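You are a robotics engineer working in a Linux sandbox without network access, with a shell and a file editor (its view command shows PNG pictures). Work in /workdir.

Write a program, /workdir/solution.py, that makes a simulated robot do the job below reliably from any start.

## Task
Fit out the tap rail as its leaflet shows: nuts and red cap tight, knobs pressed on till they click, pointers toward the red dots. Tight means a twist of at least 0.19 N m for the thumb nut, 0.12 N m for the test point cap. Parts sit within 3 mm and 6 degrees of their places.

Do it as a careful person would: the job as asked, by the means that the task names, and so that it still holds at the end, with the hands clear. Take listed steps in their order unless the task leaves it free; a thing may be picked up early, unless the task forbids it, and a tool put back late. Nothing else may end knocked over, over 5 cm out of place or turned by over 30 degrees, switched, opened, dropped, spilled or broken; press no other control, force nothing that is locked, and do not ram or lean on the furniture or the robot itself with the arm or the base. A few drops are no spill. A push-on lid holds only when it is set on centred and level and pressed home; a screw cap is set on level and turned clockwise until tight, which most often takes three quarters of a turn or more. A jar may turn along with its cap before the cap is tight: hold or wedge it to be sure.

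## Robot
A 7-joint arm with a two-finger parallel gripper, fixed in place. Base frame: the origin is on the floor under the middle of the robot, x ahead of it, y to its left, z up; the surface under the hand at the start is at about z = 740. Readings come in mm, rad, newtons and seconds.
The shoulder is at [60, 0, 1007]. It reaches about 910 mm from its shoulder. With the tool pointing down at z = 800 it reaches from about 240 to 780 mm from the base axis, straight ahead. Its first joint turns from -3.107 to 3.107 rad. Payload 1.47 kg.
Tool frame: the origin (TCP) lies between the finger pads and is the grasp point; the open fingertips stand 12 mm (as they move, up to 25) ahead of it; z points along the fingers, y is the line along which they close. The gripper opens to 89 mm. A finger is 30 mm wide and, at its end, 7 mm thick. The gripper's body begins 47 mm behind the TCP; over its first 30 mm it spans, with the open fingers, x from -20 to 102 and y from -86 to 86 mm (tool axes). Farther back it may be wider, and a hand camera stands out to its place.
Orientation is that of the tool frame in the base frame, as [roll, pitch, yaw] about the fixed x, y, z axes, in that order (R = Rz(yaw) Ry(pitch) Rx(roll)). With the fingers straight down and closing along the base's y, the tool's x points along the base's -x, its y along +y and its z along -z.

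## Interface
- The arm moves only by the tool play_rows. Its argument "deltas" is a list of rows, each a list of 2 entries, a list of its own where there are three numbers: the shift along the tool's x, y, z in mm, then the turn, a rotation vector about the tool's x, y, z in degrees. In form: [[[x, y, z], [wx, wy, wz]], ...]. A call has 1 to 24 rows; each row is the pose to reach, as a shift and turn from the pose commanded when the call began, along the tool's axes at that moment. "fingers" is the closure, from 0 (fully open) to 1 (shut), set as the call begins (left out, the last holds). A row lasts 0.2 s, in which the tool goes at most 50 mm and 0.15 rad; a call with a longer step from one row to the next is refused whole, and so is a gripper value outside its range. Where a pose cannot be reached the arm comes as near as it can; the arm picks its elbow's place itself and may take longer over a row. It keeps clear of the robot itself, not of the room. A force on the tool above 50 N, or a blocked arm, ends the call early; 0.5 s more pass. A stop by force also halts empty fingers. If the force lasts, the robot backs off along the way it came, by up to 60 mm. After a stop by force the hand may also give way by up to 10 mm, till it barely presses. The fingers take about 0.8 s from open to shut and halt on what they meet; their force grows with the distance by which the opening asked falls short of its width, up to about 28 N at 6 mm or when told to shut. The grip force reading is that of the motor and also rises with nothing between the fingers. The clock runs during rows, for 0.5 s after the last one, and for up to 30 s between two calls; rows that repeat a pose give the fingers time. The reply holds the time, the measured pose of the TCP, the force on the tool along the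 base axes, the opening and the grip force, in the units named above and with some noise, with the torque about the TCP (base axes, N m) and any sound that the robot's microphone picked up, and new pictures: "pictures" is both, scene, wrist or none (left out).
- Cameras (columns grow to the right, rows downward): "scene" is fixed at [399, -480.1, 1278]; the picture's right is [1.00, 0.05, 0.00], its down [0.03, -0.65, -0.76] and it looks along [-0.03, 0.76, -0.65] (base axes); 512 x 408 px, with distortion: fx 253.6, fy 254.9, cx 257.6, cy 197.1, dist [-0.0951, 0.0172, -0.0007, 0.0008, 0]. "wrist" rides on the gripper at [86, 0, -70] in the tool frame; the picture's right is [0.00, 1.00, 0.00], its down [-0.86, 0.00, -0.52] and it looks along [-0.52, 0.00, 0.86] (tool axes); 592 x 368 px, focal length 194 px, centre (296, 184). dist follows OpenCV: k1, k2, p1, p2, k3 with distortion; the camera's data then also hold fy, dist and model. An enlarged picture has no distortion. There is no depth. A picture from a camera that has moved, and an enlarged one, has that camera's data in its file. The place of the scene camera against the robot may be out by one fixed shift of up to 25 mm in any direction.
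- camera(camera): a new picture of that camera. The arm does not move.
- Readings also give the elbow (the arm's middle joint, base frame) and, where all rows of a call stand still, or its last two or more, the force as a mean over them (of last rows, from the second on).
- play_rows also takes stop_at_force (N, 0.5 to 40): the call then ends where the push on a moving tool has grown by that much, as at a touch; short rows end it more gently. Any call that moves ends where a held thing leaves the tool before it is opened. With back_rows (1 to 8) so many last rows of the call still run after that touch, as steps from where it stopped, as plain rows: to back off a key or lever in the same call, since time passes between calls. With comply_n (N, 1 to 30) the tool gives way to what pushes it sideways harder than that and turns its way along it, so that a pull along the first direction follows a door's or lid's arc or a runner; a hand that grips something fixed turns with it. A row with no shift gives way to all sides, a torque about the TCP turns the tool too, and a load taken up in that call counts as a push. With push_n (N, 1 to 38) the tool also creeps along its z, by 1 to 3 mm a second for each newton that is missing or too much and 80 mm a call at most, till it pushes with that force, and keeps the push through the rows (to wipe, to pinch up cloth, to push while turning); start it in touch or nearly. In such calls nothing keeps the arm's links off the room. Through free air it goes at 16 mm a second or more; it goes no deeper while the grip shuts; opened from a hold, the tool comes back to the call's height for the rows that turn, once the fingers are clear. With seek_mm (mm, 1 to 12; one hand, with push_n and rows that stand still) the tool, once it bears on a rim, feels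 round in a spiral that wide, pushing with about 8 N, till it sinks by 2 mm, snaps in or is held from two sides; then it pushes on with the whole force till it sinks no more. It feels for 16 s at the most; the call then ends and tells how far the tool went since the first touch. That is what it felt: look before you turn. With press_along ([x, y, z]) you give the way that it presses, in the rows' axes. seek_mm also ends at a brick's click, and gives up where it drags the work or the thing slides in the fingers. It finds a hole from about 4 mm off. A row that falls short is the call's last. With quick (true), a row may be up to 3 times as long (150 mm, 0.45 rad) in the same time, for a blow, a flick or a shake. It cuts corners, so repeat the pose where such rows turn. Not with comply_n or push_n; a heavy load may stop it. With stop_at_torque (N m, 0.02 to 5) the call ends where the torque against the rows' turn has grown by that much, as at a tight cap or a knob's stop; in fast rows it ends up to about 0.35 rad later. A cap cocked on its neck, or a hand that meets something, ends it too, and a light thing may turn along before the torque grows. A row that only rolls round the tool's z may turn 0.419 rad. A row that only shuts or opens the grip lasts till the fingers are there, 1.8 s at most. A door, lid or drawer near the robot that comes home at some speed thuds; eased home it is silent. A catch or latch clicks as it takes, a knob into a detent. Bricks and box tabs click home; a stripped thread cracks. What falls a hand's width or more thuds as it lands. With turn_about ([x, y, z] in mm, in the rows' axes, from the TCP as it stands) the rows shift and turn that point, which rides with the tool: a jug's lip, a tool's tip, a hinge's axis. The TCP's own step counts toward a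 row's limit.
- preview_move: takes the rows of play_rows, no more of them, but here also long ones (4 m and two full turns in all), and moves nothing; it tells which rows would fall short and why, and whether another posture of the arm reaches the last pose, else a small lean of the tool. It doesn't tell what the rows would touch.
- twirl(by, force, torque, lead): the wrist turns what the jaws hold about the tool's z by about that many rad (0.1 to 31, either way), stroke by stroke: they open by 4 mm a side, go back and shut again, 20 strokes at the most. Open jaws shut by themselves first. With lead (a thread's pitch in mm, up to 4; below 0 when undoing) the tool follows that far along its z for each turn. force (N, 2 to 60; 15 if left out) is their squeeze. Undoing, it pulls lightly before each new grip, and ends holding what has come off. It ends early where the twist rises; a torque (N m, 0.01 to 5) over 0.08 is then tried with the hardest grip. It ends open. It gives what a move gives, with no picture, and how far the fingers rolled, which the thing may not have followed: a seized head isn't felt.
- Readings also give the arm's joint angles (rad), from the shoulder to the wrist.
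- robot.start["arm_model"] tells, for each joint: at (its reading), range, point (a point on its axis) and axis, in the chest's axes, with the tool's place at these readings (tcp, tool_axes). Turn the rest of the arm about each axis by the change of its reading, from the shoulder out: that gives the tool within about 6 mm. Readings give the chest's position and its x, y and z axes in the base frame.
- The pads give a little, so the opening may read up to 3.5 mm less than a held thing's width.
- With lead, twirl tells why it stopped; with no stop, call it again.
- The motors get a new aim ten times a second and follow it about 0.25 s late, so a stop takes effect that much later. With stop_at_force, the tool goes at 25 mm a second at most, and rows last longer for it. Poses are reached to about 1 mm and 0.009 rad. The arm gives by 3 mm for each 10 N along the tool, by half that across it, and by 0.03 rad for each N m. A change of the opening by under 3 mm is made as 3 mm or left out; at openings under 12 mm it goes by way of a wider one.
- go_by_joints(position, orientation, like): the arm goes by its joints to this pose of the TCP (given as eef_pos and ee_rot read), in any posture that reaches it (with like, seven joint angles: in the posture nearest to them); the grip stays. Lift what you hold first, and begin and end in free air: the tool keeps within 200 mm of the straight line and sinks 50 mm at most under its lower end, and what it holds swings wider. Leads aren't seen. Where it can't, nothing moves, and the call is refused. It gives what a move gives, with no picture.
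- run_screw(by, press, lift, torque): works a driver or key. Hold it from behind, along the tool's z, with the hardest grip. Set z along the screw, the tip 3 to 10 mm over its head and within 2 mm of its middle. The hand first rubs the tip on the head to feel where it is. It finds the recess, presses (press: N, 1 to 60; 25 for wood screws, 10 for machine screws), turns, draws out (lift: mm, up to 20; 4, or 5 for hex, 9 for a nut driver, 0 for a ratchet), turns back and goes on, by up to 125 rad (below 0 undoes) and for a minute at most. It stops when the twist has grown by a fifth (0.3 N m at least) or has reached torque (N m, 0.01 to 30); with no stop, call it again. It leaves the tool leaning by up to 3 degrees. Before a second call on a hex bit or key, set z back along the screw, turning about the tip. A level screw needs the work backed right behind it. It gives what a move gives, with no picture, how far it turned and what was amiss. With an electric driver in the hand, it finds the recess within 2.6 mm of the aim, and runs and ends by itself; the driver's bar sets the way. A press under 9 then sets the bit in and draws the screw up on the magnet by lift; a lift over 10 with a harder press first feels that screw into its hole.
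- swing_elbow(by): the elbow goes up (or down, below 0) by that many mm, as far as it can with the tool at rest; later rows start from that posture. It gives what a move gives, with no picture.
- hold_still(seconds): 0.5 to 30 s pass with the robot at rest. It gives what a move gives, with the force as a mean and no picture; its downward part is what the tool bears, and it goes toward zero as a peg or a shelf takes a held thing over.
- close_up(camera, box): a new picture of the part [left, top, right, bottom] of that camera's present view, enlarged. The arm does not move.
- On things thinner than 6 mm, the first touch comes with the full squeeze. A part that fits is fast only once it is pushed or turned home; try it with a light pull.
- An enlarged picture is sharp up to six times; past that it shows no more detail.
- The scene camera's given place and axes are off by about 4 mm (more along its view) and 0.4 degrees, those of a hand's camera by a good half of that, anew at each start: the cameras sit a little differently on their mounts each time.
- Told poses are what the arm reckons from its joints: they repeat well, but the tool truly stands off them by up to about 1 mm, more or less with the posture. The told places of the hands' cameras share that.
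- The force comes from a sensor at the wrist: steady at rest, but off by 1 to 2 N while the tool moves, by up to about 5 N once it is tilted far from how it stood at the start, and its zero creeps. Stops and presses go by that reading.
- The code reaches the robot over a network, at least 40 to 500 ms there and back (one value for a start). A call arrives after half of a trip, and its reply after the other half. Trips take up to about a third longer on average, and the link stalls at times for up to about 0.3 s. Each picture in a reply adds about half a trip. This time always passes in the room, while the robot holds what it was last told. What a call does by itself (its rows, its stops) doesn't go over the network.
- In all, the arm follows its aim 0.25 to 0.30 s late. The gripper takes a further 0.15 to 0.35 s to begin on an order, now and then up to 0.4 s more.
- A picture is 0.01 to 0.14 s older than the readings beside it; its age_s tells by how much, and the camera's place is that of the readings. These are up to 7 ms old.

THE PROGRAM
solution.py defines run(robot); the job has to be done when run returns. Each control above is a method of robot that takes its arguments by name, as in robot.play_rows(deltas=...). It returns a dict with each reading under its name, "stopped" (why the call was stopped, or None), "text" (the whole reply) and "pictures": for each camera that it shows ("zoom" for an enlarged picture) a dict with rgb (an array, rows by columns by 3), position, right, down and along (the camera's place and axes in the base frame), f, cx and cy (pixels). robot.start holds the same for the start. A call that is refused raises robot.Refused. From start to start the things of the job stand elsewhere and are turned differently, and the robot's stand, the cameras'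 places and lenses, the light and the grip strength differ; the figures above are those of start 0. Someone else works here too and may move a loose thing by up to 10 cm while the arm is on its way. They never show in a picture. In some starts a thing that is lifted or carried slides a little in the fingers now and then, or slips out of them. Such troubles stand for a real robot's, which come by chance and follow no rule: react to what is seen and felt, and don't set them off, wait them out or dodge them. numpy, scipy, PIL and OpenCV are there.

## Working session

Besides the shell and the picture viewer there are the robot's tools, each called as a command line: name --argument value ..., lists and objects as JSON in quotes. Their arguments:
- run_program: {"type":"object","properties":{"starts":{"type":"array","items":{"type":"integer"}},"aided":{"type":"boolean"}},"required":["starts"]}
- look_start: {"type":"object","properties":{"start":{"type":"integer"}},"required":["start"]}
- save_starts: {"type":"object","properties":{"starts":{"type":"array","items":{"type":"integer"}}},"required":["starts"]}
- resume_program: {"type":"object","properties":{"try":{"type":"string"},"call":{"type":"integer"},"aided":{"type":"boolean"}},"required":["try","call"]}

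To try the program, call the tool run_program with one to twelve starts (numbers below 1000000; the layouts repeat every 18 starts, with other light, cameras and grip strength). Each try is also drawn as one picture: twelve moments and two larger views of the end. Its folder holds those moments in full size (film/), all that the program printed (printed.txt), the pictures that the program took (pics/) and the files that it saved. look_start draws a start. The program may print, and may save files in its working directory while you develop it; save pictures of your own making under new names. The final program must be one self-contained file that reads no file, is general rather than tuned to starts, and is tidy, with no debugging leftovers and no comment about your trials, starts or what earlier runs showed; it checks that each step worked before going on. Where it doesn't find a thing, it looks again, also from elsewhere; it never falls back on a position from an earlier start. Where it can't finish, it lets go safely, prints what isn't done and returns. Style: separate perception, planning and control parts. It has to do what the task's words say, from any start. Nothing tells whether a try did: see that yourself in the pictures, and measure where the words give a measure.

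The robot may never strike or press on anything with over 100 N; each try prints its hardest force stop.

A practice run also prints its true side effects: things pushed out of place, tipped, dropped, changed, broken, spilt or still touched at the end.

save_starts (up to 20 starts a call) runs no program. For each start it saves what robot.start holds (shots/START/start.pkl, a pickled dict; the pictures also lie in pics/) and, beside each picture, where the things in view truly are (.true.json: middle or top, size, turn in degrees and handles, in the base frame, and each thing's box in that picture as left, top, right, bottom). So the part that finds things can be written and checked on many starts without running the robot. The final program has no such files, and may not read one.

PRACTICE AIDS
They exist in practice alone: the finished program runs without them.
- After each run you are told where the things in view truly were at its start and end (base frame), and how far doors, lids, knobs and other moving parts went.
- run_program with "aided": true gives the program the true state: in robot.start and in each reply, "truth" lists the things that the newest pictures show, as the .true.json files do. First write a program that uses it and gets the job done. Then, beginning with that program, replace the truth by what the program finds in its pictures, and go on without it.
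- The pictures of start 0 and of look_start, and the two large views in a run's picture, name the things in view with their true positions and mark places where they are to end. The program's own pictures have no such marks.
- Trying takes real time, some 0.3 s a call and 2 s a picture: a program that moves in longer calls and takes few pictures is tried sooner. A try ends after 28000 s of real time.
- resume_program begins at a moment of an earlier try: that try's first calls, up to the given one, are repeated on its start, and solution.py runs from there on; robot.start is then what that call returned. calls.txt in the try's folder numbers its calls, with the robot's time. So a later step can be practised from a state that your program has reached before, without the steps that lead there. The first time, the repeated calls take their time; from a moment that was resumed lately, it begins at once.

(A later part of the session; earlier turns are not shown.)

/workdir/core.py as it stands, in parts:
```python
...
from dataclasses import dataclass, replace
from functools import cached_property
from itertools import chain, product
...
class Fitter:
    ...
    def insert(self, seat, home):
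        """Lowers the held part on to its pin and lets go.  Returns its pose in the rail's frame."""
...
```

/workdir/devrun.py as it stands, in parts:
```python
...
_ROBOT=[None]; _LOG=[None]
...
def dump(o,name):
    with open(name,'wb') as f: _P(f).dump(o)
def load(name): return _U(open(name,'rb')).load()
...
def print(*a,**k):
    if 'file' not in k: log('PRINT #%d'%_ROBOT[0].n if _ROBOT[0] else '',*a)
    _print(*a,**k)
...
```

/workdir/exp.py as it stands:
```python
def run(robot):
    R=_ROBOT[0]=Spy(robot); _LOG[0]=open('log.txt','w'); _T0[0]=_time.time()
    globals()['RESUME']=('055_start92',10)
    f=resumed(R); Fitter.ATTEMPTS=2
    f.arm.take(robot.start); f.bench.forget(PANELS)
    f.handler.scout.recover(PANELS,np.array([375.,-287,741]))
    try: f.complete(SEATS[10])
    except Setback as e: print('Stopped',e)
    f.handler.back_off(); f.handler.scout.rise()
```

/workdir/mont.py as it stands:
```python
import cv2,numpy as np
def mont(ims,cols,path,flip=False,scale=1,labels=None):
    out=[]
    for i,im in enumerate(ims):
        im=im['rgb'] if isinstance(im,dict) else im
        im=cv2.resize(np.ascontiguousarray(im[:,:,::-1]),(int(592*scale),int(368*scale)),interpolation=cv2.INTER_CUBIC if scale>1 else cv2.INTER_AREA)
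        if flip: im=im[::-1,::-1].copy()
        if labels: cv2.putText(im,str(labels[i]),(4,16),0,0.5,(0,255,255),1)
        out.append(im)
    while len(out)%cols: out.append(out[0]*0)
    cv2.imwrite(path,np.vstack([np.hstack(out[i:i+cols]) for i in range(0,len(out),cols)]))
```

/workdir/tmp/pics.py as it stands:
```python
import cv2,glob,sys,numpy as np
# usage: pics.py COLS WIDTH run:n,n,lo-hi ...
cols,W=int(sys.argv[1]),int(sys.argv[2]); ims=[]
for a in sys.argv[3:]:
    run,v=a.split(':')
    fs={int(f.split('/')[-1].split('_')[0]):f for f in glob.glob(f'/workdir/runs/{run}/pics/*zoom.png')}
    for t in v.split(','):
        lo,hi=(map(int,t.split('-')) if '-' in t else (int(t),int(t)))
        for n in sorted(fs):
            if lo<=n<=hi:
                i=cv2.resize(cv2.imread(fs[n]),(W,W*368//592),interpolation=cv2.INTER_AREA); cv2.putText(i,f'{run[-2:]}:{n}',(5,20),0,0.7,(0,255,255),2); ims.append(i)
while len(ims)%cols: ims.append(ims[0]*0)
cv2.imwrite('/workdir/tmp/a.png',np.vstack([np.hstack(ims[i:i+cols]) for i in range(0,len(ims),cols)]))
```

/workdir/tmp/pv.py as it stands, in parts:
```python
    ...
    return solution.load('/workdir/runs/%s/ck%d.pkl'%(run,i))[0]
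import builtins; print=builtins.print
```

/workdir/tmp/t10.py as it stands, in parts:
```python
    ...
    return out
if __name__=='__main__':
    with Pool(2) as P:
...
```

View /workdir/tmp/a.png

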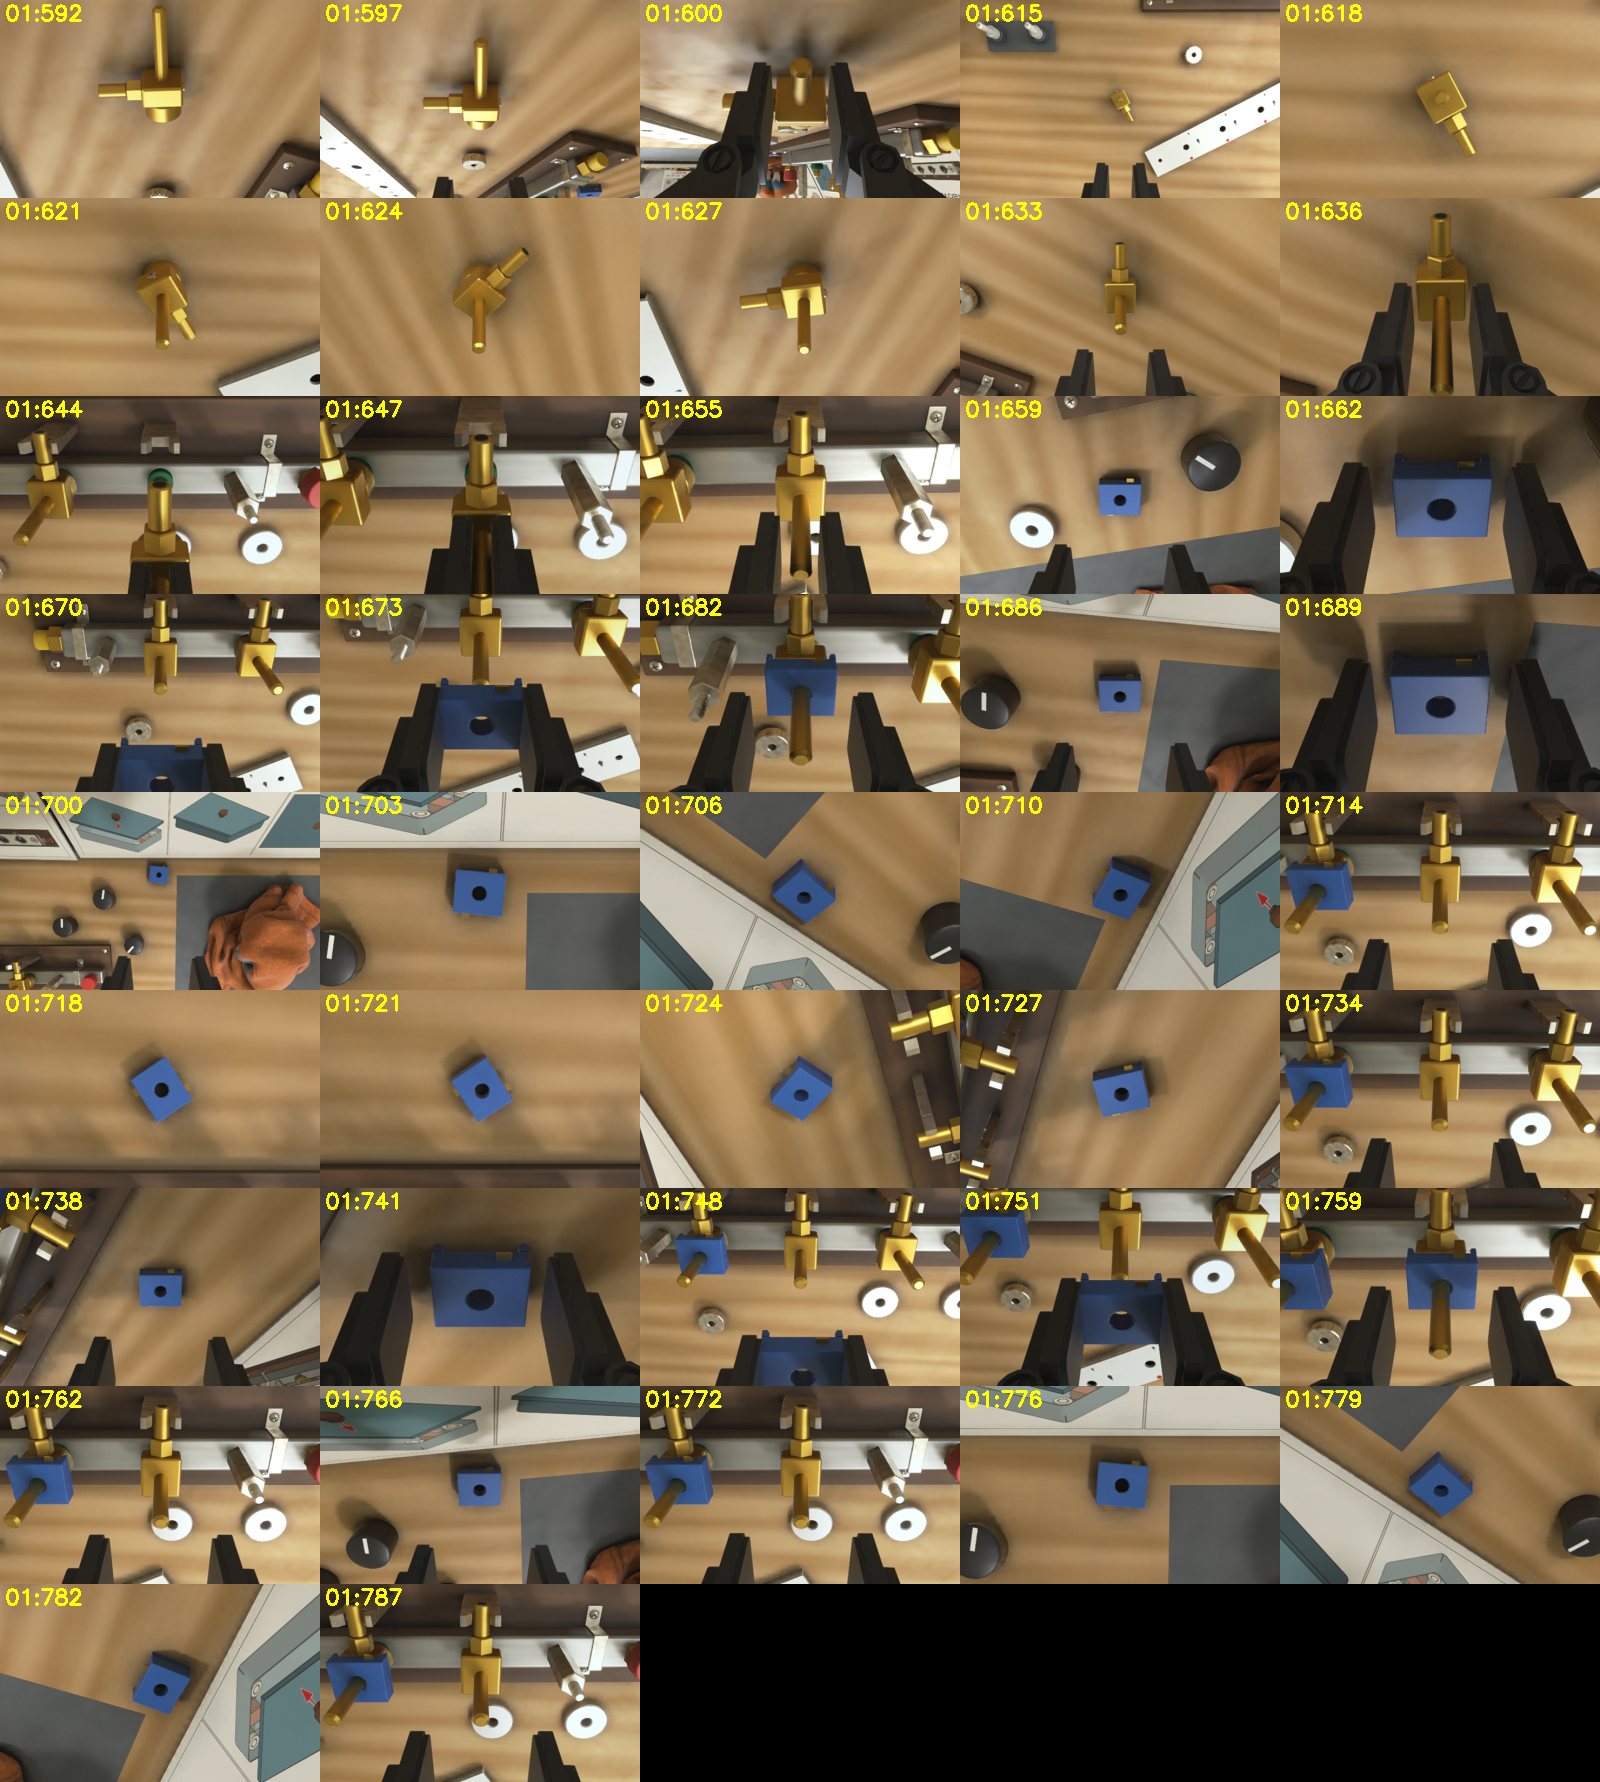

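```bash
cd /workdir; ./py tmp/pics.py 5 320 080_start103:233-326,381-522
```

```text
(no output)
```

View /workdir/tmp/a.png

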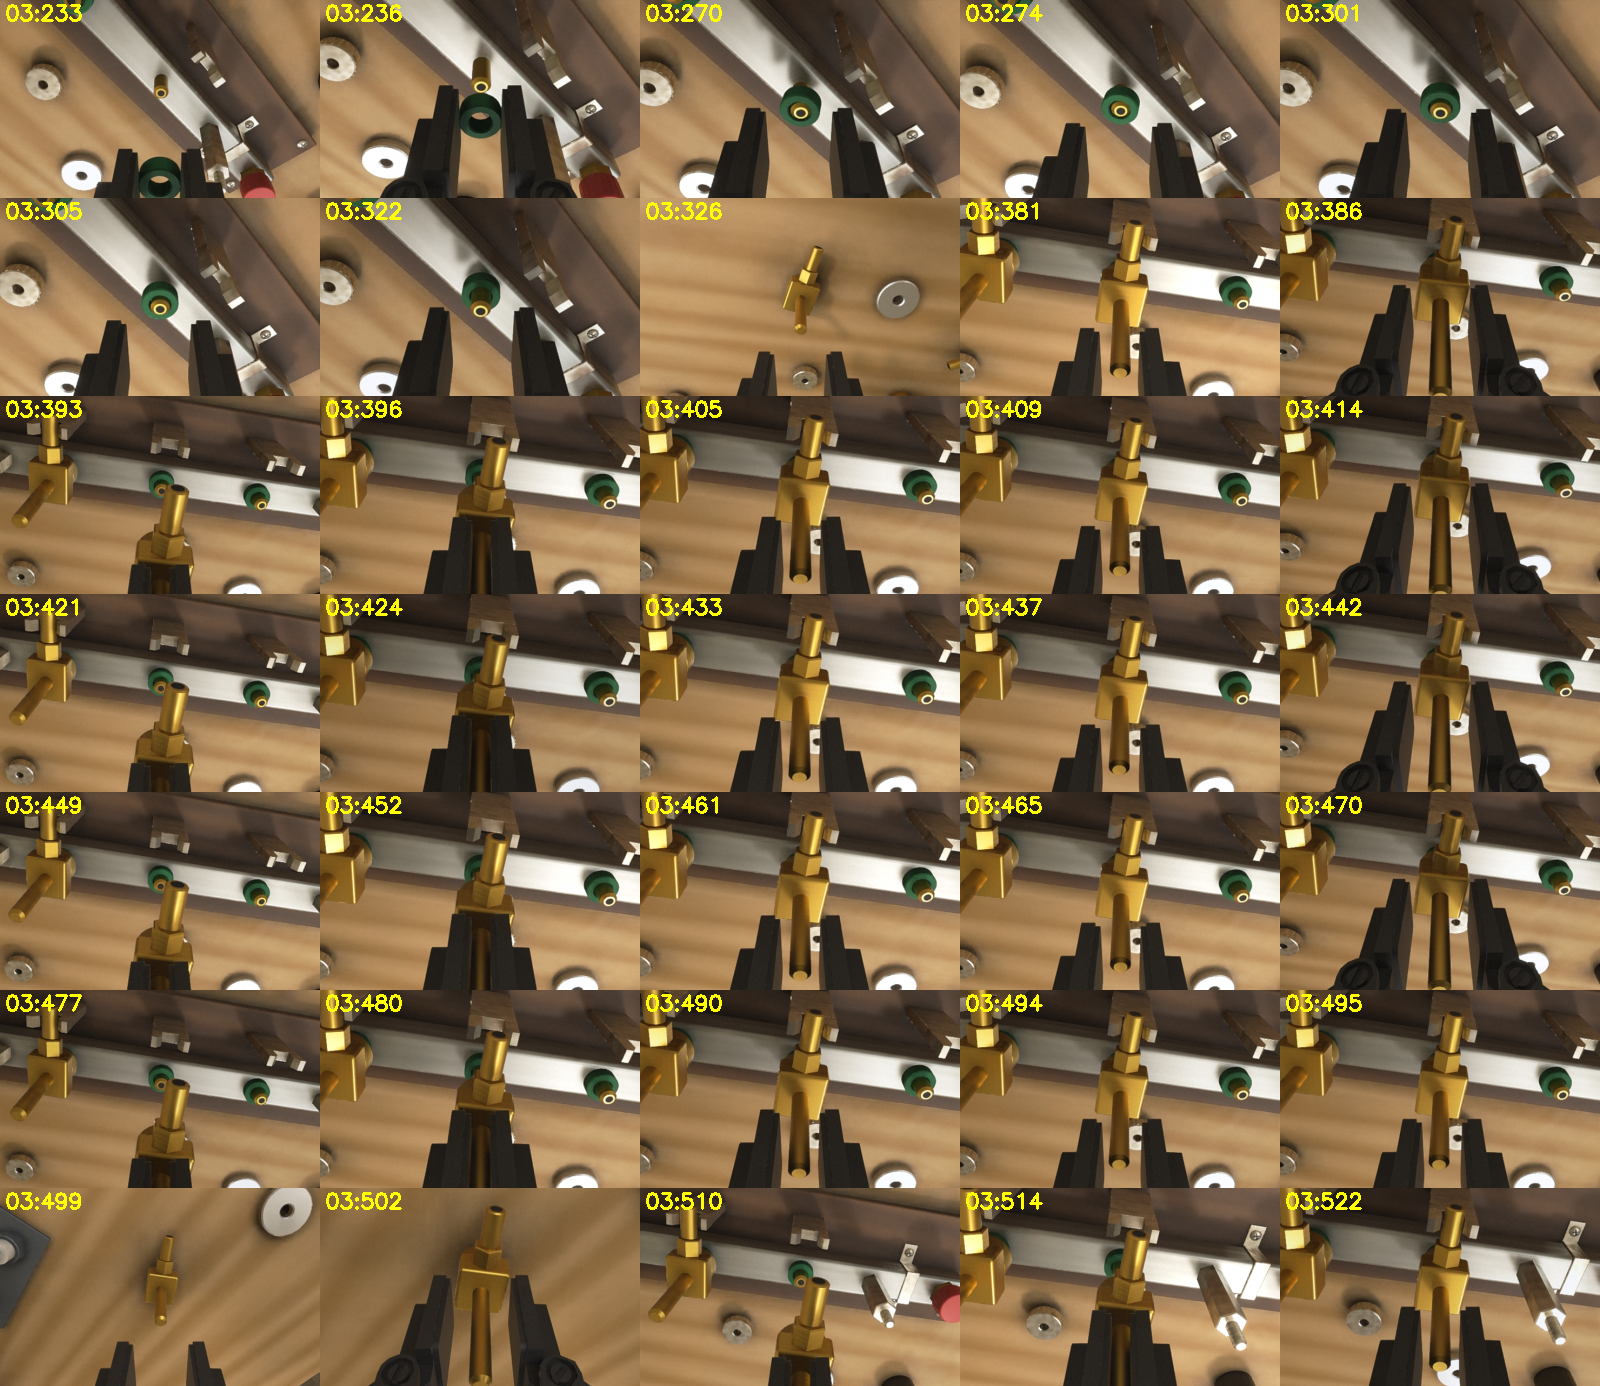

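```bash
cd /workdir; echo "" > exp.py; ./mkexp
```

```text
(no output)
```

run_program --starts '[101,103,104,100]' --aided false

```text
start 101: the program ran to its end; ended at 1965 s after 983 calls; force stops 0; side effects: none; picture: runs/081_start101/film.png
truly, at the start (base frame, mm): tap seal middle [762.0, 348.0, 744.0], turned 77.0 degrees; gas tap middle [672.0, 388.0, 776.0], turned 126.0 degrees; spark switch middle [697.0, 216.0, 746.0], turned -147.0 degrees; bezel middle [516.0, 85.0, 744.0], turned 91.0 degrees; tap seal middle [692.0, 285.0, 744.0], turned 91.0 degrees; gas tap middle [399.0, 381.0, 776.0], turned -11.0 degrees; spark switch middle [741.0, -132.0, 746.0], turned -85.0 degrees; bezel middle [516.0, 2.0, 744.0], turned -84.0 degrees; tap seal middle [605.0, 375.0, 744.0], turned -176.0 degrees; gas tap middle [490.0, 363.0, 776.0], turned 174.0 degrees; spark switch middle [583.0, -102.0, 746.0], turned 169.0 degrees; bezel middle [506.0, -118.0, 744.0], turned 146.0 degrees; control panel middle [370.0, 200.0, 745.0], turned 118.0 degrees; control knob middle [681.0, 34.0, 753.0], turned -96.0 degrees; control knob middle [649.0, -85.0, 753.0], turned 49.0 degrees; control knob middle [728.0, -37.0, 753.0], turned -101.0 degrees
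truly, at the end (base frame, mm): gas tap middle [608.0, 96.0, 818.0], turned -89.0 degrees; bezel middle [594.0, 166.0, 826.0], turned -50.0 degrees; gas tap middle [607.0, 166.0, 818.0], turned -90.0 degrees; bezel middle [593.0, 235.0, 826.0], turned -24.0 degrees; gas tap middle [607.0, 235.0, 818.0], turned -91.0 degrees; bezel middle [594.0, 95.0, 826.0], turned 115.0 degrees; control panel middle [593.0, 160.0, 816.0], turned -90.0 degrees; control knob middle [593.0, 166.0, 847.0], turned -90.0 degrees; control knob middle [593.0, 235.0, 847.0], turned -88.0 degrees; control knob middle [594.0, 95.0, 847.0], turned -90.0 degrees; thumb nut middle [593.0, 277.0, 829.0], turned -19.0 degrees; thumb nut middle [593.0, 43.0, 829.0], turned 109.0 degrees; test point cap middle [593.0, -13.0, 790.0], turned 177.0 degrees; tap rail leaflet middle [891.0, 213.0, 873.0], turned -91.0 degrees; tin leaflet middle [892.0, -210.0, 873.0], turned -90.0 degrees; orange t-shirt middle [651.0, -306.0, 773.0], its own corners (two of the hem, then the upper outer ends) [[570.0, -313.0, 741.0], [642.0, -300.0, 741.0], [696.0, -407.0, 741.0], [594.0, -230.0, 741.0]], the middle of its top edge [736.0, -328.0, 743.0], 21% lying open
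tap at x = 70 on the rail: the arm did not arrive: stopped in row 5: the held thing left the tool; the commanded pose is now the measured one
spark switch at x = -70 on the rail: the arm did not arrive: stopped in row 5: the held thing left the tool; the commanded pose is now the measured one
knob at x = 0 on the rail: it does not point to its dot
knob at x = 70 on the rail: it does not point to its dot
The tap rail is fitted out.

start 103: the program ran to its end; ended at 1571 s after 695 calls; force stops 0; side effects: none; picture: runs/081_start103/film.png
truly, at the start (base frame, mm): tap seal middle [653.0, 293.0, 744.0], turned 1.0 degrees; gas tap middle [506.0, 353.0, 776.0], turned -53.0 degrees; spark switch middle [752.0, -36.0, 746.0], turned -146.0 degrees; bezel middle [369.0, 304.0, 744.0], turned -17.0 degrees; tap seal middle [637.0, 331.0, 744.0], turned 44.0 degrees; gas tap middle [416.0, 392.0, 776.0], turned -152.0 degrees; spark switch middle [734.0, -200.0, 746.0], turned -77.0 degrees; bezel middle [469.0, 11.0, 744.0], turned 29.0 degrees; tap seal middle [420.0, 276.0, 744.0], turned -130.0 degrees; gas tap middle [354.0, 221.0, 776.0], turned 77.0 degrees; spark switch middle [679.0, -116.0, 746.0], turned 21.0 degrees; bezel middle [491.0, -188.0, 744.0], turned -113.0 degrees; control panel middle [729.0, 156.0, 745.0], turned -96.0 degrees; control knob middle [468.0, -76.0, 753.0], turned -37.0 degrees; control knob middle [601.0, -175.0, 753.0], turned 16.0 degrees; control knob middle [687.0, -52.0, 753.0], turned -113.0 degrees
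truly, at the end (base frame, mm): gas tap middle [607.0, 186.0, 818.0], turned -90.0 degrees; bezel middle [593.0, 45.0, 826.0], turned -57.0 degrees; gas tap middle [608.0, 115.0, 818.0], turned -90.0 degrees; bezel middle [594.0, 116.0, 826.0], turned 29.0 degrees; gas tap middle [607.0, 45.0, 818.0], turned -90.0 degrees; bezel middle [594.0, 186.0, 826.0], turned -152.0 degrees; control panel middle [594.0, 110.0, 816.0], turned -90.0 degrees; control knob middle [593.0, 186.0, 847.0], turned -89.0 degrees; control knob middle [594.0, 115.0, 847.0], turned -90.0 degrees; control knob middle [593.0, 45.0, 847.0], turned -89.0 degrees; thumb nut middle [593.0, 227.0, 829.0], turned -26.0 degrees; thumb nut middle [593.0, -7.0, 829.0], turned 25.0 degrees; test point cap middle [593.0, -63.0, 790.0], turned 2.0 degrees; tap rail leaflet middle [892.0, 160.0, 873.0], turned -90.0 degrees; tin leaflet middle [892.0, -260.0, 873.0], turned -90.0 degrees; orange t-shirt middle [651.0, -356.0, 773.0], its own corners (two of the hem, then the upper outer ends) [[570.0, -363.0, 741.0], [642.0, -350.0, 741.0], [696.0, -457.0, 741.0], [594.0, -280.0, 741.0]], the middle of its top edge [736.0, -378.0, 743.0], 21% lying open
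thumb nut at x = 122 on the rail: it did not come tight: the grip shut on nothing
The tap rail is fitted out.

start 104: the program ran to its end; ended at 1854 s after 855 calls; force stops 1, the hardest at 50 N; side effects: none; picture: runs/081_start104/film.png
truly, at the start (base frame, mm): tap seal middle [582.0, 278.0, 744.0], turned 85.0 degrees; gas tap middle [455.0, 159.0, 776.0], turned 68.0 degrees; spark switch middle [556.0, -163.0, 746.0], turned 85.0 degrees; bezel middle [495.0, 40.0, 744.0], turned 88.0 degrees; tap seal middle [573.0, 43.0, 744.0], turned -43.0 degrees; gas tap middle [732.0, 258.0, 776.0], turned -113.0 degrees; spark switch middle [733.0, -188.0, 746.0], turned 88.0 degrees; bezel middle [549.0, -78.0, 744.0], turned -36.0 degrees; tap seal middle [365.0, 96.0, 744.0], turned -32.0 degrees; gas tap middle [663.0, 217.0, 776.0], turned -30.0 degrees; spark switch middle [571.0, -224.0, 746.0], turned 151.0 degrees; bezel middle [653.0, -232.0, 744.0], turned 76.0 degrees; control panel middle [790.0, 53.0, 745.0], turned -89.0 degrees; control knob middle [790.0, -146.0, 753.0], turned -19.0 degrees; control knob middle [538.0, -296.0, 753.0], turned -156.0 degrees; control knob middle [780.0, -259.0, 753.0], turned -31.0 degrees
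truly, at the end (base frame, mm): gas tap middle [657.0, 85.0, 818.0], turned -91.0 degrees; bezel middle [644.0, 85.0, 826.0], turned 127.0 degrees; gas tap middle [657.0, -55.0, 818.0], turned -90.0 degrees; bezel middle [643.0, -55.0, 826.0], turned 104.0 degrees; gas tap middle [630.0, 16.0, 818.0], turned 88.0 degrees; bezel middle [643.0, 15.0, 826.0], turned 136.0 degrees; control panel middle [643.0, 10.0, 816.0], turned -90.0 degrees; control knob middle [644.0, 15.0, 846.0], turned -89.0 degrees; control knob middle [644.0, 85.0, 847.0], turned -91.0 degrees; control knob middle [780.0, -259.0, 753.0], turned -31.0 degrees; thumb nut middle [643.0, -107.0, 829.0], turned -62.0 degrees; thumb nut middle [643.0, 127.0, 829.0], turned 28.0 degrees; test point cap middle [643.0, -163.0, 790.0], turned -98.0 degrees; tap rail leaflet middle [942.0, 60.0, 873.0], turned -90.0 degrees; new electrode middle [573.0, 352.0, 770.0], turned 90.0 degrees; scrap tray middle [713.0, 385.0, 752.0], turned -93.0 degrees
seal at x = -70 on the rail: the seal is not between the fingers
knob at x = 0 on the rail: it has not clicked
knob at x = 0 on the rail: it has not clicked
knob at x = 0 on the rail: it has not clicked
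knob at x = 0 on the rail: it has not clicked
knob at x = 0 on the rail: it has not clicked
knob at x = 0 on the rail: it has not clicked
knob at x = 0 on the rail: it has not clicked
knob at x = 0 on the rail: it has not clicked
Stopped: the knob at x = 0 on the rail could not be fitted.
Not done: knob at x = 0 on the rail; knob at x = 70 on the rail

start 100: the program ran to its end; ended at 1671 s after 751 calls; force stops 0; side effects: none; picture: runs/081_start100/film.png
truly, at the start (base frame, mm): tap seal middle [488.0, 402.0, 744.0], turned 69.0 degrees; gas tap middle [518.0, 323.0, 776.0], turned 167.0 degrees; spark switch middle [718.0, -14.0, 746.0], turned -105.0 degrees; bezel middle [524.0, 146.0, 744.0], turned 159.0 degrees; tap seal middle [396.0, 213.0, 744.0], turned -123.0 degrees; gas tap middle [468.0, 11.0, 776.0], turned -132.0 degrees; spark switch middle [663.0, -175.0, 746.0], turned 10.0 degrees; bezel middle [529.0, 82.0, 744.0], turned -89.0 degrees; tap seal middle [423.0, 320.0, 744.0], turned -159.0 degrees; gas tap middle [617.0, 355.0, 776.0], turned -12.0 degrees; spark switch middle [550.0, -169.0, 746.0], turned 96.0 degrees; bezel middle [480.0, -71.0, 744.0], turned -67.0 degrees; control panel middle [728.0, 177.0, 745.0], turned -97.0 degrees; control knob middle [562.0, -111.0, 753.0], turned 0.0 degrees; control knob middle [687.0, -70.0, 753.0], turned 87.0 degrees; control knob middle [753.0, -108.0, 753.0], turned -109.0 degrees
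truly, at the end (base frame, mm): gas tap middle [607.0, 45.0, 818.0], turned -90.0 degrees; bezel middle [594.0, 45.0, 826.0], turned -11.0 degrees; gas tap middle [607.0, 186.0, 818.0], turned -90.0 degrees; bezel middle [594.0, 115.0, 826.0], turned 112.0 degrees; gas tap middle [607.0, 115.0, 818.0], turned -89.0 degrees; bezel middle [593.0, 186.0, 826.0], turned -8.0 degrees; control panel middle [592.0, 110.0, 816.0], turned -90.0 degrees; control knob middle [593.0, 115.0, 847.0], turned -90.0 degrees; control knob middle [593.0, 45.0, 847.0], turned -90.0 degrees; control knob middle [593.0, 186.0, 847.0], turned -90.0 degrees; thumb nut middle [593.0, -7.0, 829.0], turned 88.0 degrees; thumb nut middle [593.0, 227.0, 829.0], turned 156.0 degrees; test point cap middle [593.0, -63.0, 790.0], turned -12.0 degrees; tap rail leaflet middle [892.0, 160.0, 873.0], turned -90.0 degrees; tin leaflet middle [892.0, -260.0, 873.0], turned -90.0 degrees; orange t-shirt middle [651.0, -356.0, 773.0], its own corners (two of the hem, then the upper outer ends) [[570.0, -363.0, 741.0], [642.0, -350.0, 741.0], [696.0, -457.0, 741.0], [594.0, -280.0, 741.0]], the middle of its top edge [736.0, -378.0, 743.0], 21% lying open
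knob at x = -70 on the rail: it does not point to its dot
knob at x = 70 on the rail: the knob is not between the fingers
knob at x = 70 on the rail: it does not point to its dot
The tap rail is fitted out.
```

```bash
cd /workdir; cp tmp/final_v7.py solution.py; ls runs | tail -5
```

```text
080_start99
081_start100
081_start101
081_start103
081_start104
```

```bash
cd /workdir; cmp solution.py tmp/final_v7.py && echo "solution = v7"; awk '/SEAT 4 /,/SEAT 7 /' runs/081_start104/log.txt | cut -c1-200; echo; awk '/SEAT 4 /,/SEAT 7 /' runs/081_start103/log.txt | grep "SEAT\|sight_\|insert" | cut -c1-200; echo; awk '/SEAT 11 /,/SEAT 13 /' runs/081_start103/log.txt | cut -c1-200
```

```text
solution = v7
SEAT 4 tap at x = -70 on the rail call 235 t 473.2 real 488 j [-0.05  0.54 -0.05  1.71  0.03  0.9   0.76]
   next_move Move tap direct tilt 0 -> 0 grip 8+18 lean 0 -> 0 clear 60.0 60.0
   look_at tap [467.8  154.13] -> 0.65 [-0.15  0.41 -0.27] 1.05
   grasp gap 8.1 27.8 [-0.34  0.   56.14] foot z -1.63
   sight_held 0.48 [ 0.85 -0.3  -0.  ] -0.49 | free 0.52 [ 0.32 -0.22 -1.1 ] [-0.22 -2.01  0.52]
   sight_pin [ 0.11 -0.   -0.3 ]
   feel met at [0.73 0.06 3.34] [ 0.02 -0.11  0.8 ] [0.02 0.05 0.  ]
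   insert [ 0.06  0.76 -0.66]
   sight_seated 0.63 [ 0.25  0.21 -0.5 ] 0.34
SEAT 5 tap at x = 0 on the rail call 262 t 521.2 real 532 j [ 0.02  0.5   0.15  1.68 -0.09  0.96  0.02]
   next_move Move tap direct tilt 0 -> 0 grip 8+18 lean 0 -> 0 clear 12.37 60.0
   look_at tap [655.84 204.84] -> 0.33 [-0.1  -0.47  0.43] 1.0
   grasp gap 8.1 27.9 [-0.15  0.   55.44] foot z -0.93
   sight_held 0.25 [-0.03 -0.23 -0.01] 0.35 | free 0.31 [ 0.48 -0.07  0.06] [ 0.24  2.86 -1.66]
   sight_pin [-0.11  0.15 -0.72]
   feel met at [ 0.11 -0.08  4.76] [0.18 0.3  0.82] [-0.03  0.08  0.  ]
   insert [0.06 0.22 0.76]
   sight_seated 0.45 [0.34 0.1  0.08] 0.38
SEAT 6 tap at x = 70 on the rail call 287 t 565.1 real 574 j [-0.04  0.48  0.07  1.7  -0.04  0.95 -0.12]
   next_move Move tap RELOCATE to [548.19 150.8  740.13] tilt 0 -> 0 grip 8+18 lean 0 -> 0 clear 50.42 48.46
   look_at tap [718.77 263.98] -> 0.44 [ 0.39 -0.23 -0.48] -1.35
   grasp gap 8.1 27.7 [-10.81   0.    55.7 ] foot z -1.2
   feel met at [ 0.17 -0.12  2.47] [0.34 0.03 0.62] [0.03 0.08 0.  ]
   put_down #305
   next_move Move tap direct tilt 0 -> 0 grip 8+18 lean 0 -> 0 clear 19.88 60.0
   look_at tap [548.16 152.6 ] -> 0.57 [ 0.35 -0.18  1.04] -0.11
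   grasp gap 8.1 27.8 [-0.41  0.   55.98] foot z -1.48
   sight_held 0.48 [ 0.79 -0.06  0.03] 0.05 | free 0.52 [ 0.2  -0.17 -0.94] [-0.6  -2.13  0.58]
   sight_pin [-0.08 -0.11 -0.47]
   feel met at [-0.17  0.1   3.52] [0.35 0.24 1.36] [ 0.05  0.02 -0.01]
   insert [ 0.03 -0.26 -0.48]
   sight_seated 0.6 [-0.06  0.14 -0.46] -0.74
SEAT 7 spark switch at x = -70 on the rail call 330 t 643.9 real 646 j [ 0.01  0.49 -0.12  1.69  0.07  0.96 -0.3 ]

SEAT 4 tap at x = -70 on the rail call 213 t 425.4 real 433 j [ 0.11  0.39 -0.03  1.94  0.01  0.82 -0.79]
   sight_held 0.54 [ 0.03 -0.02 -0.05] -0.13 | free 0.57 [-0.16 -0.06 -0.71] [ 0.05 -2.43  0.78]
   sight_pin [-0.09 -0.06 -0.59]
   insert [-0.4  -0.19 -0.45]
   sight_seated 0.64 [-0.12  0.07 -0.49] 0.36
SEAT 5 tap at x = 0 on the rail call 239 t 467.7 real 469 j [ 0.35  0.43 -0.02  1.79  0.01  0.93 -0.02]
   sight_held 0.56 [-0.43 -0.13 -0.06] -0.51 | free 0.58 [ 0.14  0.08 -1.26] [-0.46 -0.37  0.29]
   sight_pin [-0.06 -0.02 -0.46]
   insert [-0.1   0.02 -0.09]
   sight_seated 0.63 [ 0.04 -0.08 -0.12] -0.1
SEAT 6 tap at x = 70 on the rail call 264 t 511.2 real 510 j [ 0.27  0.37 -0.06  1.87  0.02  0.91 -0.16]
   sight_held 0.56 [1.04 0.29 0.01] -0.13 | free 0.6 [0.54 0.06 0.25] [ 0.82 -0.58 -0.01]
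   sight_pin [ 0.56 -0.34  0.07]
   insert [-0.03 -0.36 -0.86]
   sight_seated 0.67 [0.02 0.11 0.11] 0.01
SEAT 7 spark switch at x = -70 on the rail call 296 t 571.6 real 559 j [ 0.68  0.41 -0.66  1.92  0.31  0.92 -0.13]

SEAT 11 thumb nut at x = -112 on the rail call 394 t 743.8 real 731 j [ 0.96  0.54 -0.88  1.85  0.5   0.99  1.44]
   next_move Move thumb nut direct tilt 0 -> 0 grip 26+14 lean 0 -> 0 clear 16.6 60.0
   look_at thumb nut [519.25  91.16] -> 0.69 [0.22 0.05 0.13] -0.0
   grasp gap 26.0 27.8 [ 0.01  0.   30.03] foot z -1.33
   sight_held 0.76 [-0.09  0.34  0.03] -0.0 | free 0.78 [-0.83  0.24  0.57] [ 0.39 -0.96 -0.  ]
   sight_pin [-0.15 -0.98 -1.39]
   feel met at [0.41 0.86 2.42] [-0.18  0.88  0.49] [0.01 0.02 0.02]
   insert [-1.61 -0.7   6.81]
   twirl 17.45  857.1
   twirl 15.71  856.5
   twirl 1.9 the twist at the wrist rose to 856.2
   twist 0.27
   sight_seated 0.57 [-0.44  0.34  2.02] 0.0
SEAT 12 thumb nut at x = 122 on the rail call 436 t 958.4 real 908 j [ 0.58  0.45 -0.2   1.7   0.09  0.99  1.21]
   next_move Move thumb nut direct tilt 0 -> 0 grip 26+14 lean 0 -> 0 clear 27.03 60.0
   look_at thumb nut [466.08 232.13] -> 0.78 [ 0.46 -0.02 -0.12] -0.0
   grasp gap 26.0 27.6 [ 0.18  0.   29.97] foot z -1.27
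   sight_held 0.82 [ 0.08  0.42 -0.03] 0.0 | free 0.84 [-0.38  0.35  0.24] [ 0.3  -0.85 -0.  ]
   sight_pin [ 0.38 -0.42  0.72]
   feel met at [0.19 0.23 0.13] [ 0.14 -0.1  -0.04] [0.01 0.01 0.01]
   insert [-0.74 -0.56  5.03]
   twirl 17.63  858.5
   twirl 15.71  858.5
    STOP #464 twirl the grip shut on nothing
   twirl 0.7 the grip shut on nothing 861.5
PRINT #471 thumb nut at x = 122 on the rail: it did not come tight: the grip shut on nothing
   sight_seated 0.69 [-0.22  0.08 -0.37] -0.0
   twirl 1.06 the twist at the wrist rose to 850.5
   twist 0.28
   sight_seated 0.7 [ 0.04 -0.08 -0.74] 0.0
SEAT 13 bezel at x = -70 on the rail call 489 t 1212.1 real 1093 j [ 0.18  0.32 -0.21  1.92  0.09  0.92  0.35]
```

```bash
cd /workdir; for r in 100 101; do awk '/SEAT 16 /,0' runs/081_start$r/log.txt | grep -v "next_move\|feel met" | cut -c1-190; echo; done; ls runs/*/views.pkl | wc -l; du -sh runs; df -h . | tail -1
```

```text
SEAT 16 knob at x = -70 on the rail call 552 t 1322.5 real 1232 j [ 0.32  0.33 -0.26  1.91  0.1   0.92  0.02]
   look_at knob [ 753.27 -108.16] -> 0.74 [-0.3   0.26  0.48] 0.22
   grasp gap 33.5 27.6 [ 0.69  0.   33.08] foot z -0.78
   sight_held 0.64 [-0.14 -0.14  0.15] 0.14 | free 0.66 [-0.57 -0.1   0.56] [-0.22 -0.57 -0.14]
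   sight_pin [-0.43  0.43 -0.46]
   press 24 over floor -0.41 left [0.28 0.08 0.07]
   insert [ 0.52 -0.2   1.69]
   sight_seated 0.8 [ 0.11 -0.02  0.84] -6.54
PRINT #584 knob at x = -70 on the rail: it does not point to its dot
   sight_seated 0.81 [ 0.   -0.01  0.87] -6.6
   grasp gap 34.0 27.4 [ 0.55  0.   32.63] foot z 94.18
   sight_held 0.66 [-0.15 -0.16  0.08] 0.27 | free 0.67 [-0.39 -0.11  0.3 ] [-0.26 -0.34 -0.27]
   sight_pin [-0.31  0.49  0.02]
   insert [0.23 0.06 0.43]
   sight_seated 0.81 [0.09 0.22 0.14] -0.32
    HEARD #619 snap
   press 46 over floor 2.64 left [-0.06 -0.03  0.81]
   sight_seated 0.81 [ 0.3   0.36 -0.65] -0.6
SEAT 17 knob at x = 0 on the rail call 623 t 1440.1 real 1358 j [ 0.32  0.36  0.02  1.74 -0.01  1.05 -0.69]
   look_at knob [ 562.34 -111.13] -> 0.8 [0.06 0.18 0.03] 0.24
   grasp gap 33.5 28.0 [-0.52  0.   32.52] foot z -0.22
   sight_held 0.63 [-0.09 -0.07  0.17] -0.43 | free 0.68 [-0.42 -0.15  0.72] [0.27 0.46 0.43]
   sight_pin [ 0.15 -0.13 -0.32]
   insert [-0.16  0.59  0.89]
   sight_seated 0.76 [0.11 0.25 0.87] 0.06
    HEARD #660 snap
   press 46 over floor 2.87 left [-0.58 -0.4   0.94]
   sight_seated 0.77 [-0.13  0.33 -0.13] -0.06
SEAT 18 knob at x = 70 on the rail call 664 t 1518.2 real 1435 j [ 0.11  0.3   0.11  1.83 -0.04  1.01 -2.56]
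   look_at knob [686.42 -70.61] -> 0.8 [ 0.64  0.36 -0.39] -0.31
PRINT #673 knob at x = 70 on the rail: the knob is not between the fingers
   look_at knob [687.06 -70.25] -> GONE
   look_at knob [ 689.24 -152.28] -> 0.79 [ 0.26  0.3  -0.29] -0.37
   grasp gap 33.5 27.8 [-0.18  0.   33.44] foot z -1.15
   sight_held 0.64 [-0.16 -0.17  0.05] -0.11 | free 0.65 [-0.07 -0.16  0.12] [-0.11  1.23  0.11]
   sight_pin [ 0.47  0.42 -0.69]
   press 24 over floor -1.05 left [0.08 0.27 0.22]
   insert [-0.21  0.01  0.95]
   sight_seated 0.74 [-0.1  -0.06  1.24] -4.12
PRINT #711 knob at x = 70 on the rail: it does not point to its dot
   sight_seated 0.78 [ 0.09 -0.11  1.43] -4.17
   grasp gap 33.5 27.9 [ 0.38  0.   33.02] foot z 94.11
   sight_held 0.6 [-0.24 -0.16  0.15] -0.17 | free 0.64 [-0.45 -0.15  0.54] [-0.11  1.15  0.17]
   sight_pin [ 0.3   0.15 -0.67]
   insert [-0.02  0.48  0.95]
   sight_seated 0.71 [-0.21 -0.04  0.75] -0.34
    HEARD #746 snap
   press 46 over floor 3.23 left [ 0.25 -0.12  0.42]
   sight_seated 0.74 [ 0.3   0.02 -0.04] -0.51
PRINT #751 The tap rail is fitted out.

SEAT 16 knob at x = -70 on the rail call 783 t 1688.8 real 1667 j [ 0.27  0.34 -0.1   1.88  0.03  0.93 -0.19]
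   look_at knob [648.49 -86.21] -> 0.82 [0.63 0.29 0.12] -0.46
   grasp gap 34.1 28.0 [-0.76  0.   33.5 ] foot z -1.2
   sight_held 0.67 [-0.28 -0.33  0.02] 6.04 | free 0.67 [-0.39 -0.33  0.11] [ 0.04 -0.16 -6.05]
   sight_pin [-0.46 -0.37 -0.72]
   press 24 over floor -0.97 left [0.25 0.04 0.28]
   insert [-0.25 -0.38  1.13]
   sight_seated 0.75 [ 0.04 -0.2   1.19] 2.05
    HEARD #827 snap
   press 46 over floor 2.35 left [ 0.15 -0.05  0.51]
   sight_seated 0.76 [ 0.15  0.41 -0.68] 2.29
SEAT 17 knob at x = 0 on the rail call 833 t 1762.8 real 1744 j [ 0.35  0.43  0.08  1.64 -0.03  1.08 -0.51]
   look_at knob [681.65  33.86] -> 0.67 [-0.31 -0.45  0.02] 1.02
   grasp gap 33.5 27.4 [ 1.18  0.   32.75] foot z -0.45
   sight_held 0.57 [-0.3  -0.2   0.28] -0.13 | free 0.68 [-0.77 -0.18  1.  ] [-0.11  0.98  0.12]
   sight_pin [-0.24  0.07 -0.44]
   press 24 over floor -0.67 left [-0.08  0.05  0.08]
   insert [-0.17  0.34  1.43]
   sight_seated 0.7 [-0.45 -0.42  1.34] -6.61
PRINT #863 knob at x = 0 on the rail: it does not point to its dot
   sight_seated 0.75 [-0.48 -0.47  1.55] -6.68
   grasp gap 33.2 28.2 [-0.09  0.   33.87] foot z 93.63
   sight_held 0.64 [-0.04 -0.16  0.06] 0.63 | free 0.66 [-0.23 -0.05  0.24] [-0.74 -0.31 -0.63]
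   sight_pin [-0.42  0.43 -0.35]
   press 24 over floor -1.37 left [0.   0.04 0.43]
   insert [-0.39 -0.53  0.64]
   sight_seated 0.76 [-0.15 -0.12  0.49] -0.66
    HEARD #903 snap
   press 46 over floor 2.37 left [ 0.45 -0.05  0.6 ]
   sight_seated 0.78 [ 0.1   0.15 -0.96] -0.69
SEAT 18 knob at x = 70 on the rail call 909 t 1861.7 real 1858 j [ 0.3   0.35  0.    1.76 -0.    1.05 -0.04]
   look_at knob [728.23 -38.03] -> 0.73 [-0.31 -0.02 -0.08] 0.1
   grasp gap 34.1 27.3 [ 0.4   0.   32.91] foot z -0.61
   sight_held 0.65 [-0.34 -0.14  0.14] 0.31 | free 0.67 [-0.65 -0.12  0.46] [-0.09 -0.17 -0.31]
   sight_pin [-0.12 -0.06 -0.22]
   press 24 over floor -0.59 left [ 0.   -0.05  0.14]
   insert [-0.24 -1.9   1.61]
   sight_seated 0.7 [-0.16 -0.52  1.41] -5.21
PRINT #939 knob at x = 70 on the rail: it does not point to its dot
   sight_seated 0.73 [ 0.04 -0.25  1.19] -5.12
   grasp gap 33.2 27.6 [-0.03  0.   33.16] foot z 94.2
   sight_held 0.63 [-0.23 -0.2   0.17] -0.5 | free 0.69 [-0.41 -0.17  0.54] [-0.2   1.02  0.5 ]
   sight_pin [-0.12 -0.15 -0.36]
   insert [-0.05 -0.04  0.65]
   sight_seated 0.69 [-0.07 -0.1   0.62] -0.32
    HEARD #976 snap
   press 46 over floor 2.18 left [-0.03  0.02  0.81]
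   sight_seated 0.7 [-0.14 -0.02 -0.52] -0.07
PRINT #983 The tap rail is fitted out.

102
9.5G	runs
/dev/vda        252G   12G   70G  14% /
```

```bash
cd /workdir; ./mkcore; cat core.py devrun.py > tmp/devsol.py; cat dev.py; cat > tmp/mk_taps.py <<'EOF'
import sys,glob,re,os,pickle
sys.path.insert(0,'/workdir/tmp')
import devsol as S
from devsol import *
import builtins; print=builtins.print
S._ROBOT[0]=object()
class U(S._U):
    def find_class(self,m,n):
        return getattr(S,n) if m in('solution','__main__','devsol') or hasattr(S,n) and m.split('.')[0] not in('numpy','scipy','builtins','copyreg','functools') else super().find_class(m,n)
out=[]
for d in sorted(glob.glob('/workdir/runs/*/')):
    if not os.path.exists(d+'views.pkl') or not os.path.exists(d+'ck7.pkl') or not os.path.exists(d+'ck4.pkl'): continue
    log=open(d+'log.txt').read()
    seats={int(m.group(1)):(int(m.group(2)),m.start()) for m in re.finditer(r'SEAT (\d+) .* call (\d+)',log)}
    try: f=U(open(d+'ck4.pkl','rb')).load()[0]
    except Exception as e: print(d,'skip',repr(e)[:60]); continue
    rows=[]; fh=open(d+'views.pkl','rb')
    while True:
        try: r=U(fh).load()
        except EOFError: break
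        if r[0]>seats[7][0]: break
        if r[0]>seats[4][0]: rows.append(r)
    for i in (4,5,6):
        vs=[r for r in rows if seats[i][0]<r[0]<=seats[i+1][0]][-5:]
        text=log[seats[i][1]:seats[i+1][1]]
        tail=text.split('PRINT')[-1]
        m=re.findall(r'look_at tap \[\s*(\S+)\s+(\S+)\s*\] -> (\S+) \[\s*(\S+)\s+(\S+)',tail)
        if len(vs)<5 or not m or 'insert' not in tail: continue
        x,y,s,dx,dy=map(float,m[-1])
        out.append(dict(run=d.split('/')[-2],i=i,rail=(f.bench.rail.p,f.bench.rail.R),wood=f.handler.scout.wood,at=(x+dx,y+dy),
                        views=[(n,rgb,(c.p,c.R),(t.p,t.R),fl,ce,gap) for n,rgb,c,t,fl,ce,gap in vs]))
pickle.dump(out,open('/workdir/tmp/taps.pkl','wb')); print(len(out),len({o['run'] for o in out}))
EOF
time ./py tmp/mk_taps.py
```

```text
import pickle,cv2,numpy as np
np.set_printoptions(precision=2,suppress=True,linewidth=170)
from mont import mont
def overlay(view,shape,pose,screen=None,crop=True,col=(0,255,0),size=(592,368),outl=None):
    import core
    pts,px,n=core.outline_in(view,shape,pose)
    if crop and len(px):
        lo,hi=px.min(0)-12,px.max(0)+12
    else: lo,hi=np.zeros(2),view.size.astype(float)
    s=min(size[0]/(hi[0]-lo[0]),size[1]/(hi[1]-lo[1])); c=(lo+hi)/2
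    M=np.array([[s,0,size[0]/2-s*c[0]],[0,s,size[1]/2-s*c[1]]])
    im=cv2.warpAffine(view.rgb,M,size,flags=cv2.INTER_CUBIC)
    im=(255*(im/255.)**0.75).astype(np.uint8)
    for q in px@M[:,:2].T+M[:,2]:
        cv2.circle(im,(int(q[0]*8),int(q[1]*8)),8,col,-1,cv2.LINE_AA,3)
    return im
def sheet(ims,cols,path,labels=None):
    ims=[np.ascontiguousarray(i[:,:,::-1]) for i in ims]
    if labels:
        for i,l in zip(ims,labels): cv2.putText(i,str(l),(3,13),0,0.42,(0,255,255),1,cv2.LINE_AA)
    while len(ims)%cols: ims.append(ims[0]*0)
    cv2.imwrite(path,np.vstack([np.hstack(ims[i:i+cols]) for i in range(0,len(ims),cols)]))
150 50
real	0m3.832s
user	0m1.120s
sys	0m2.138s
```

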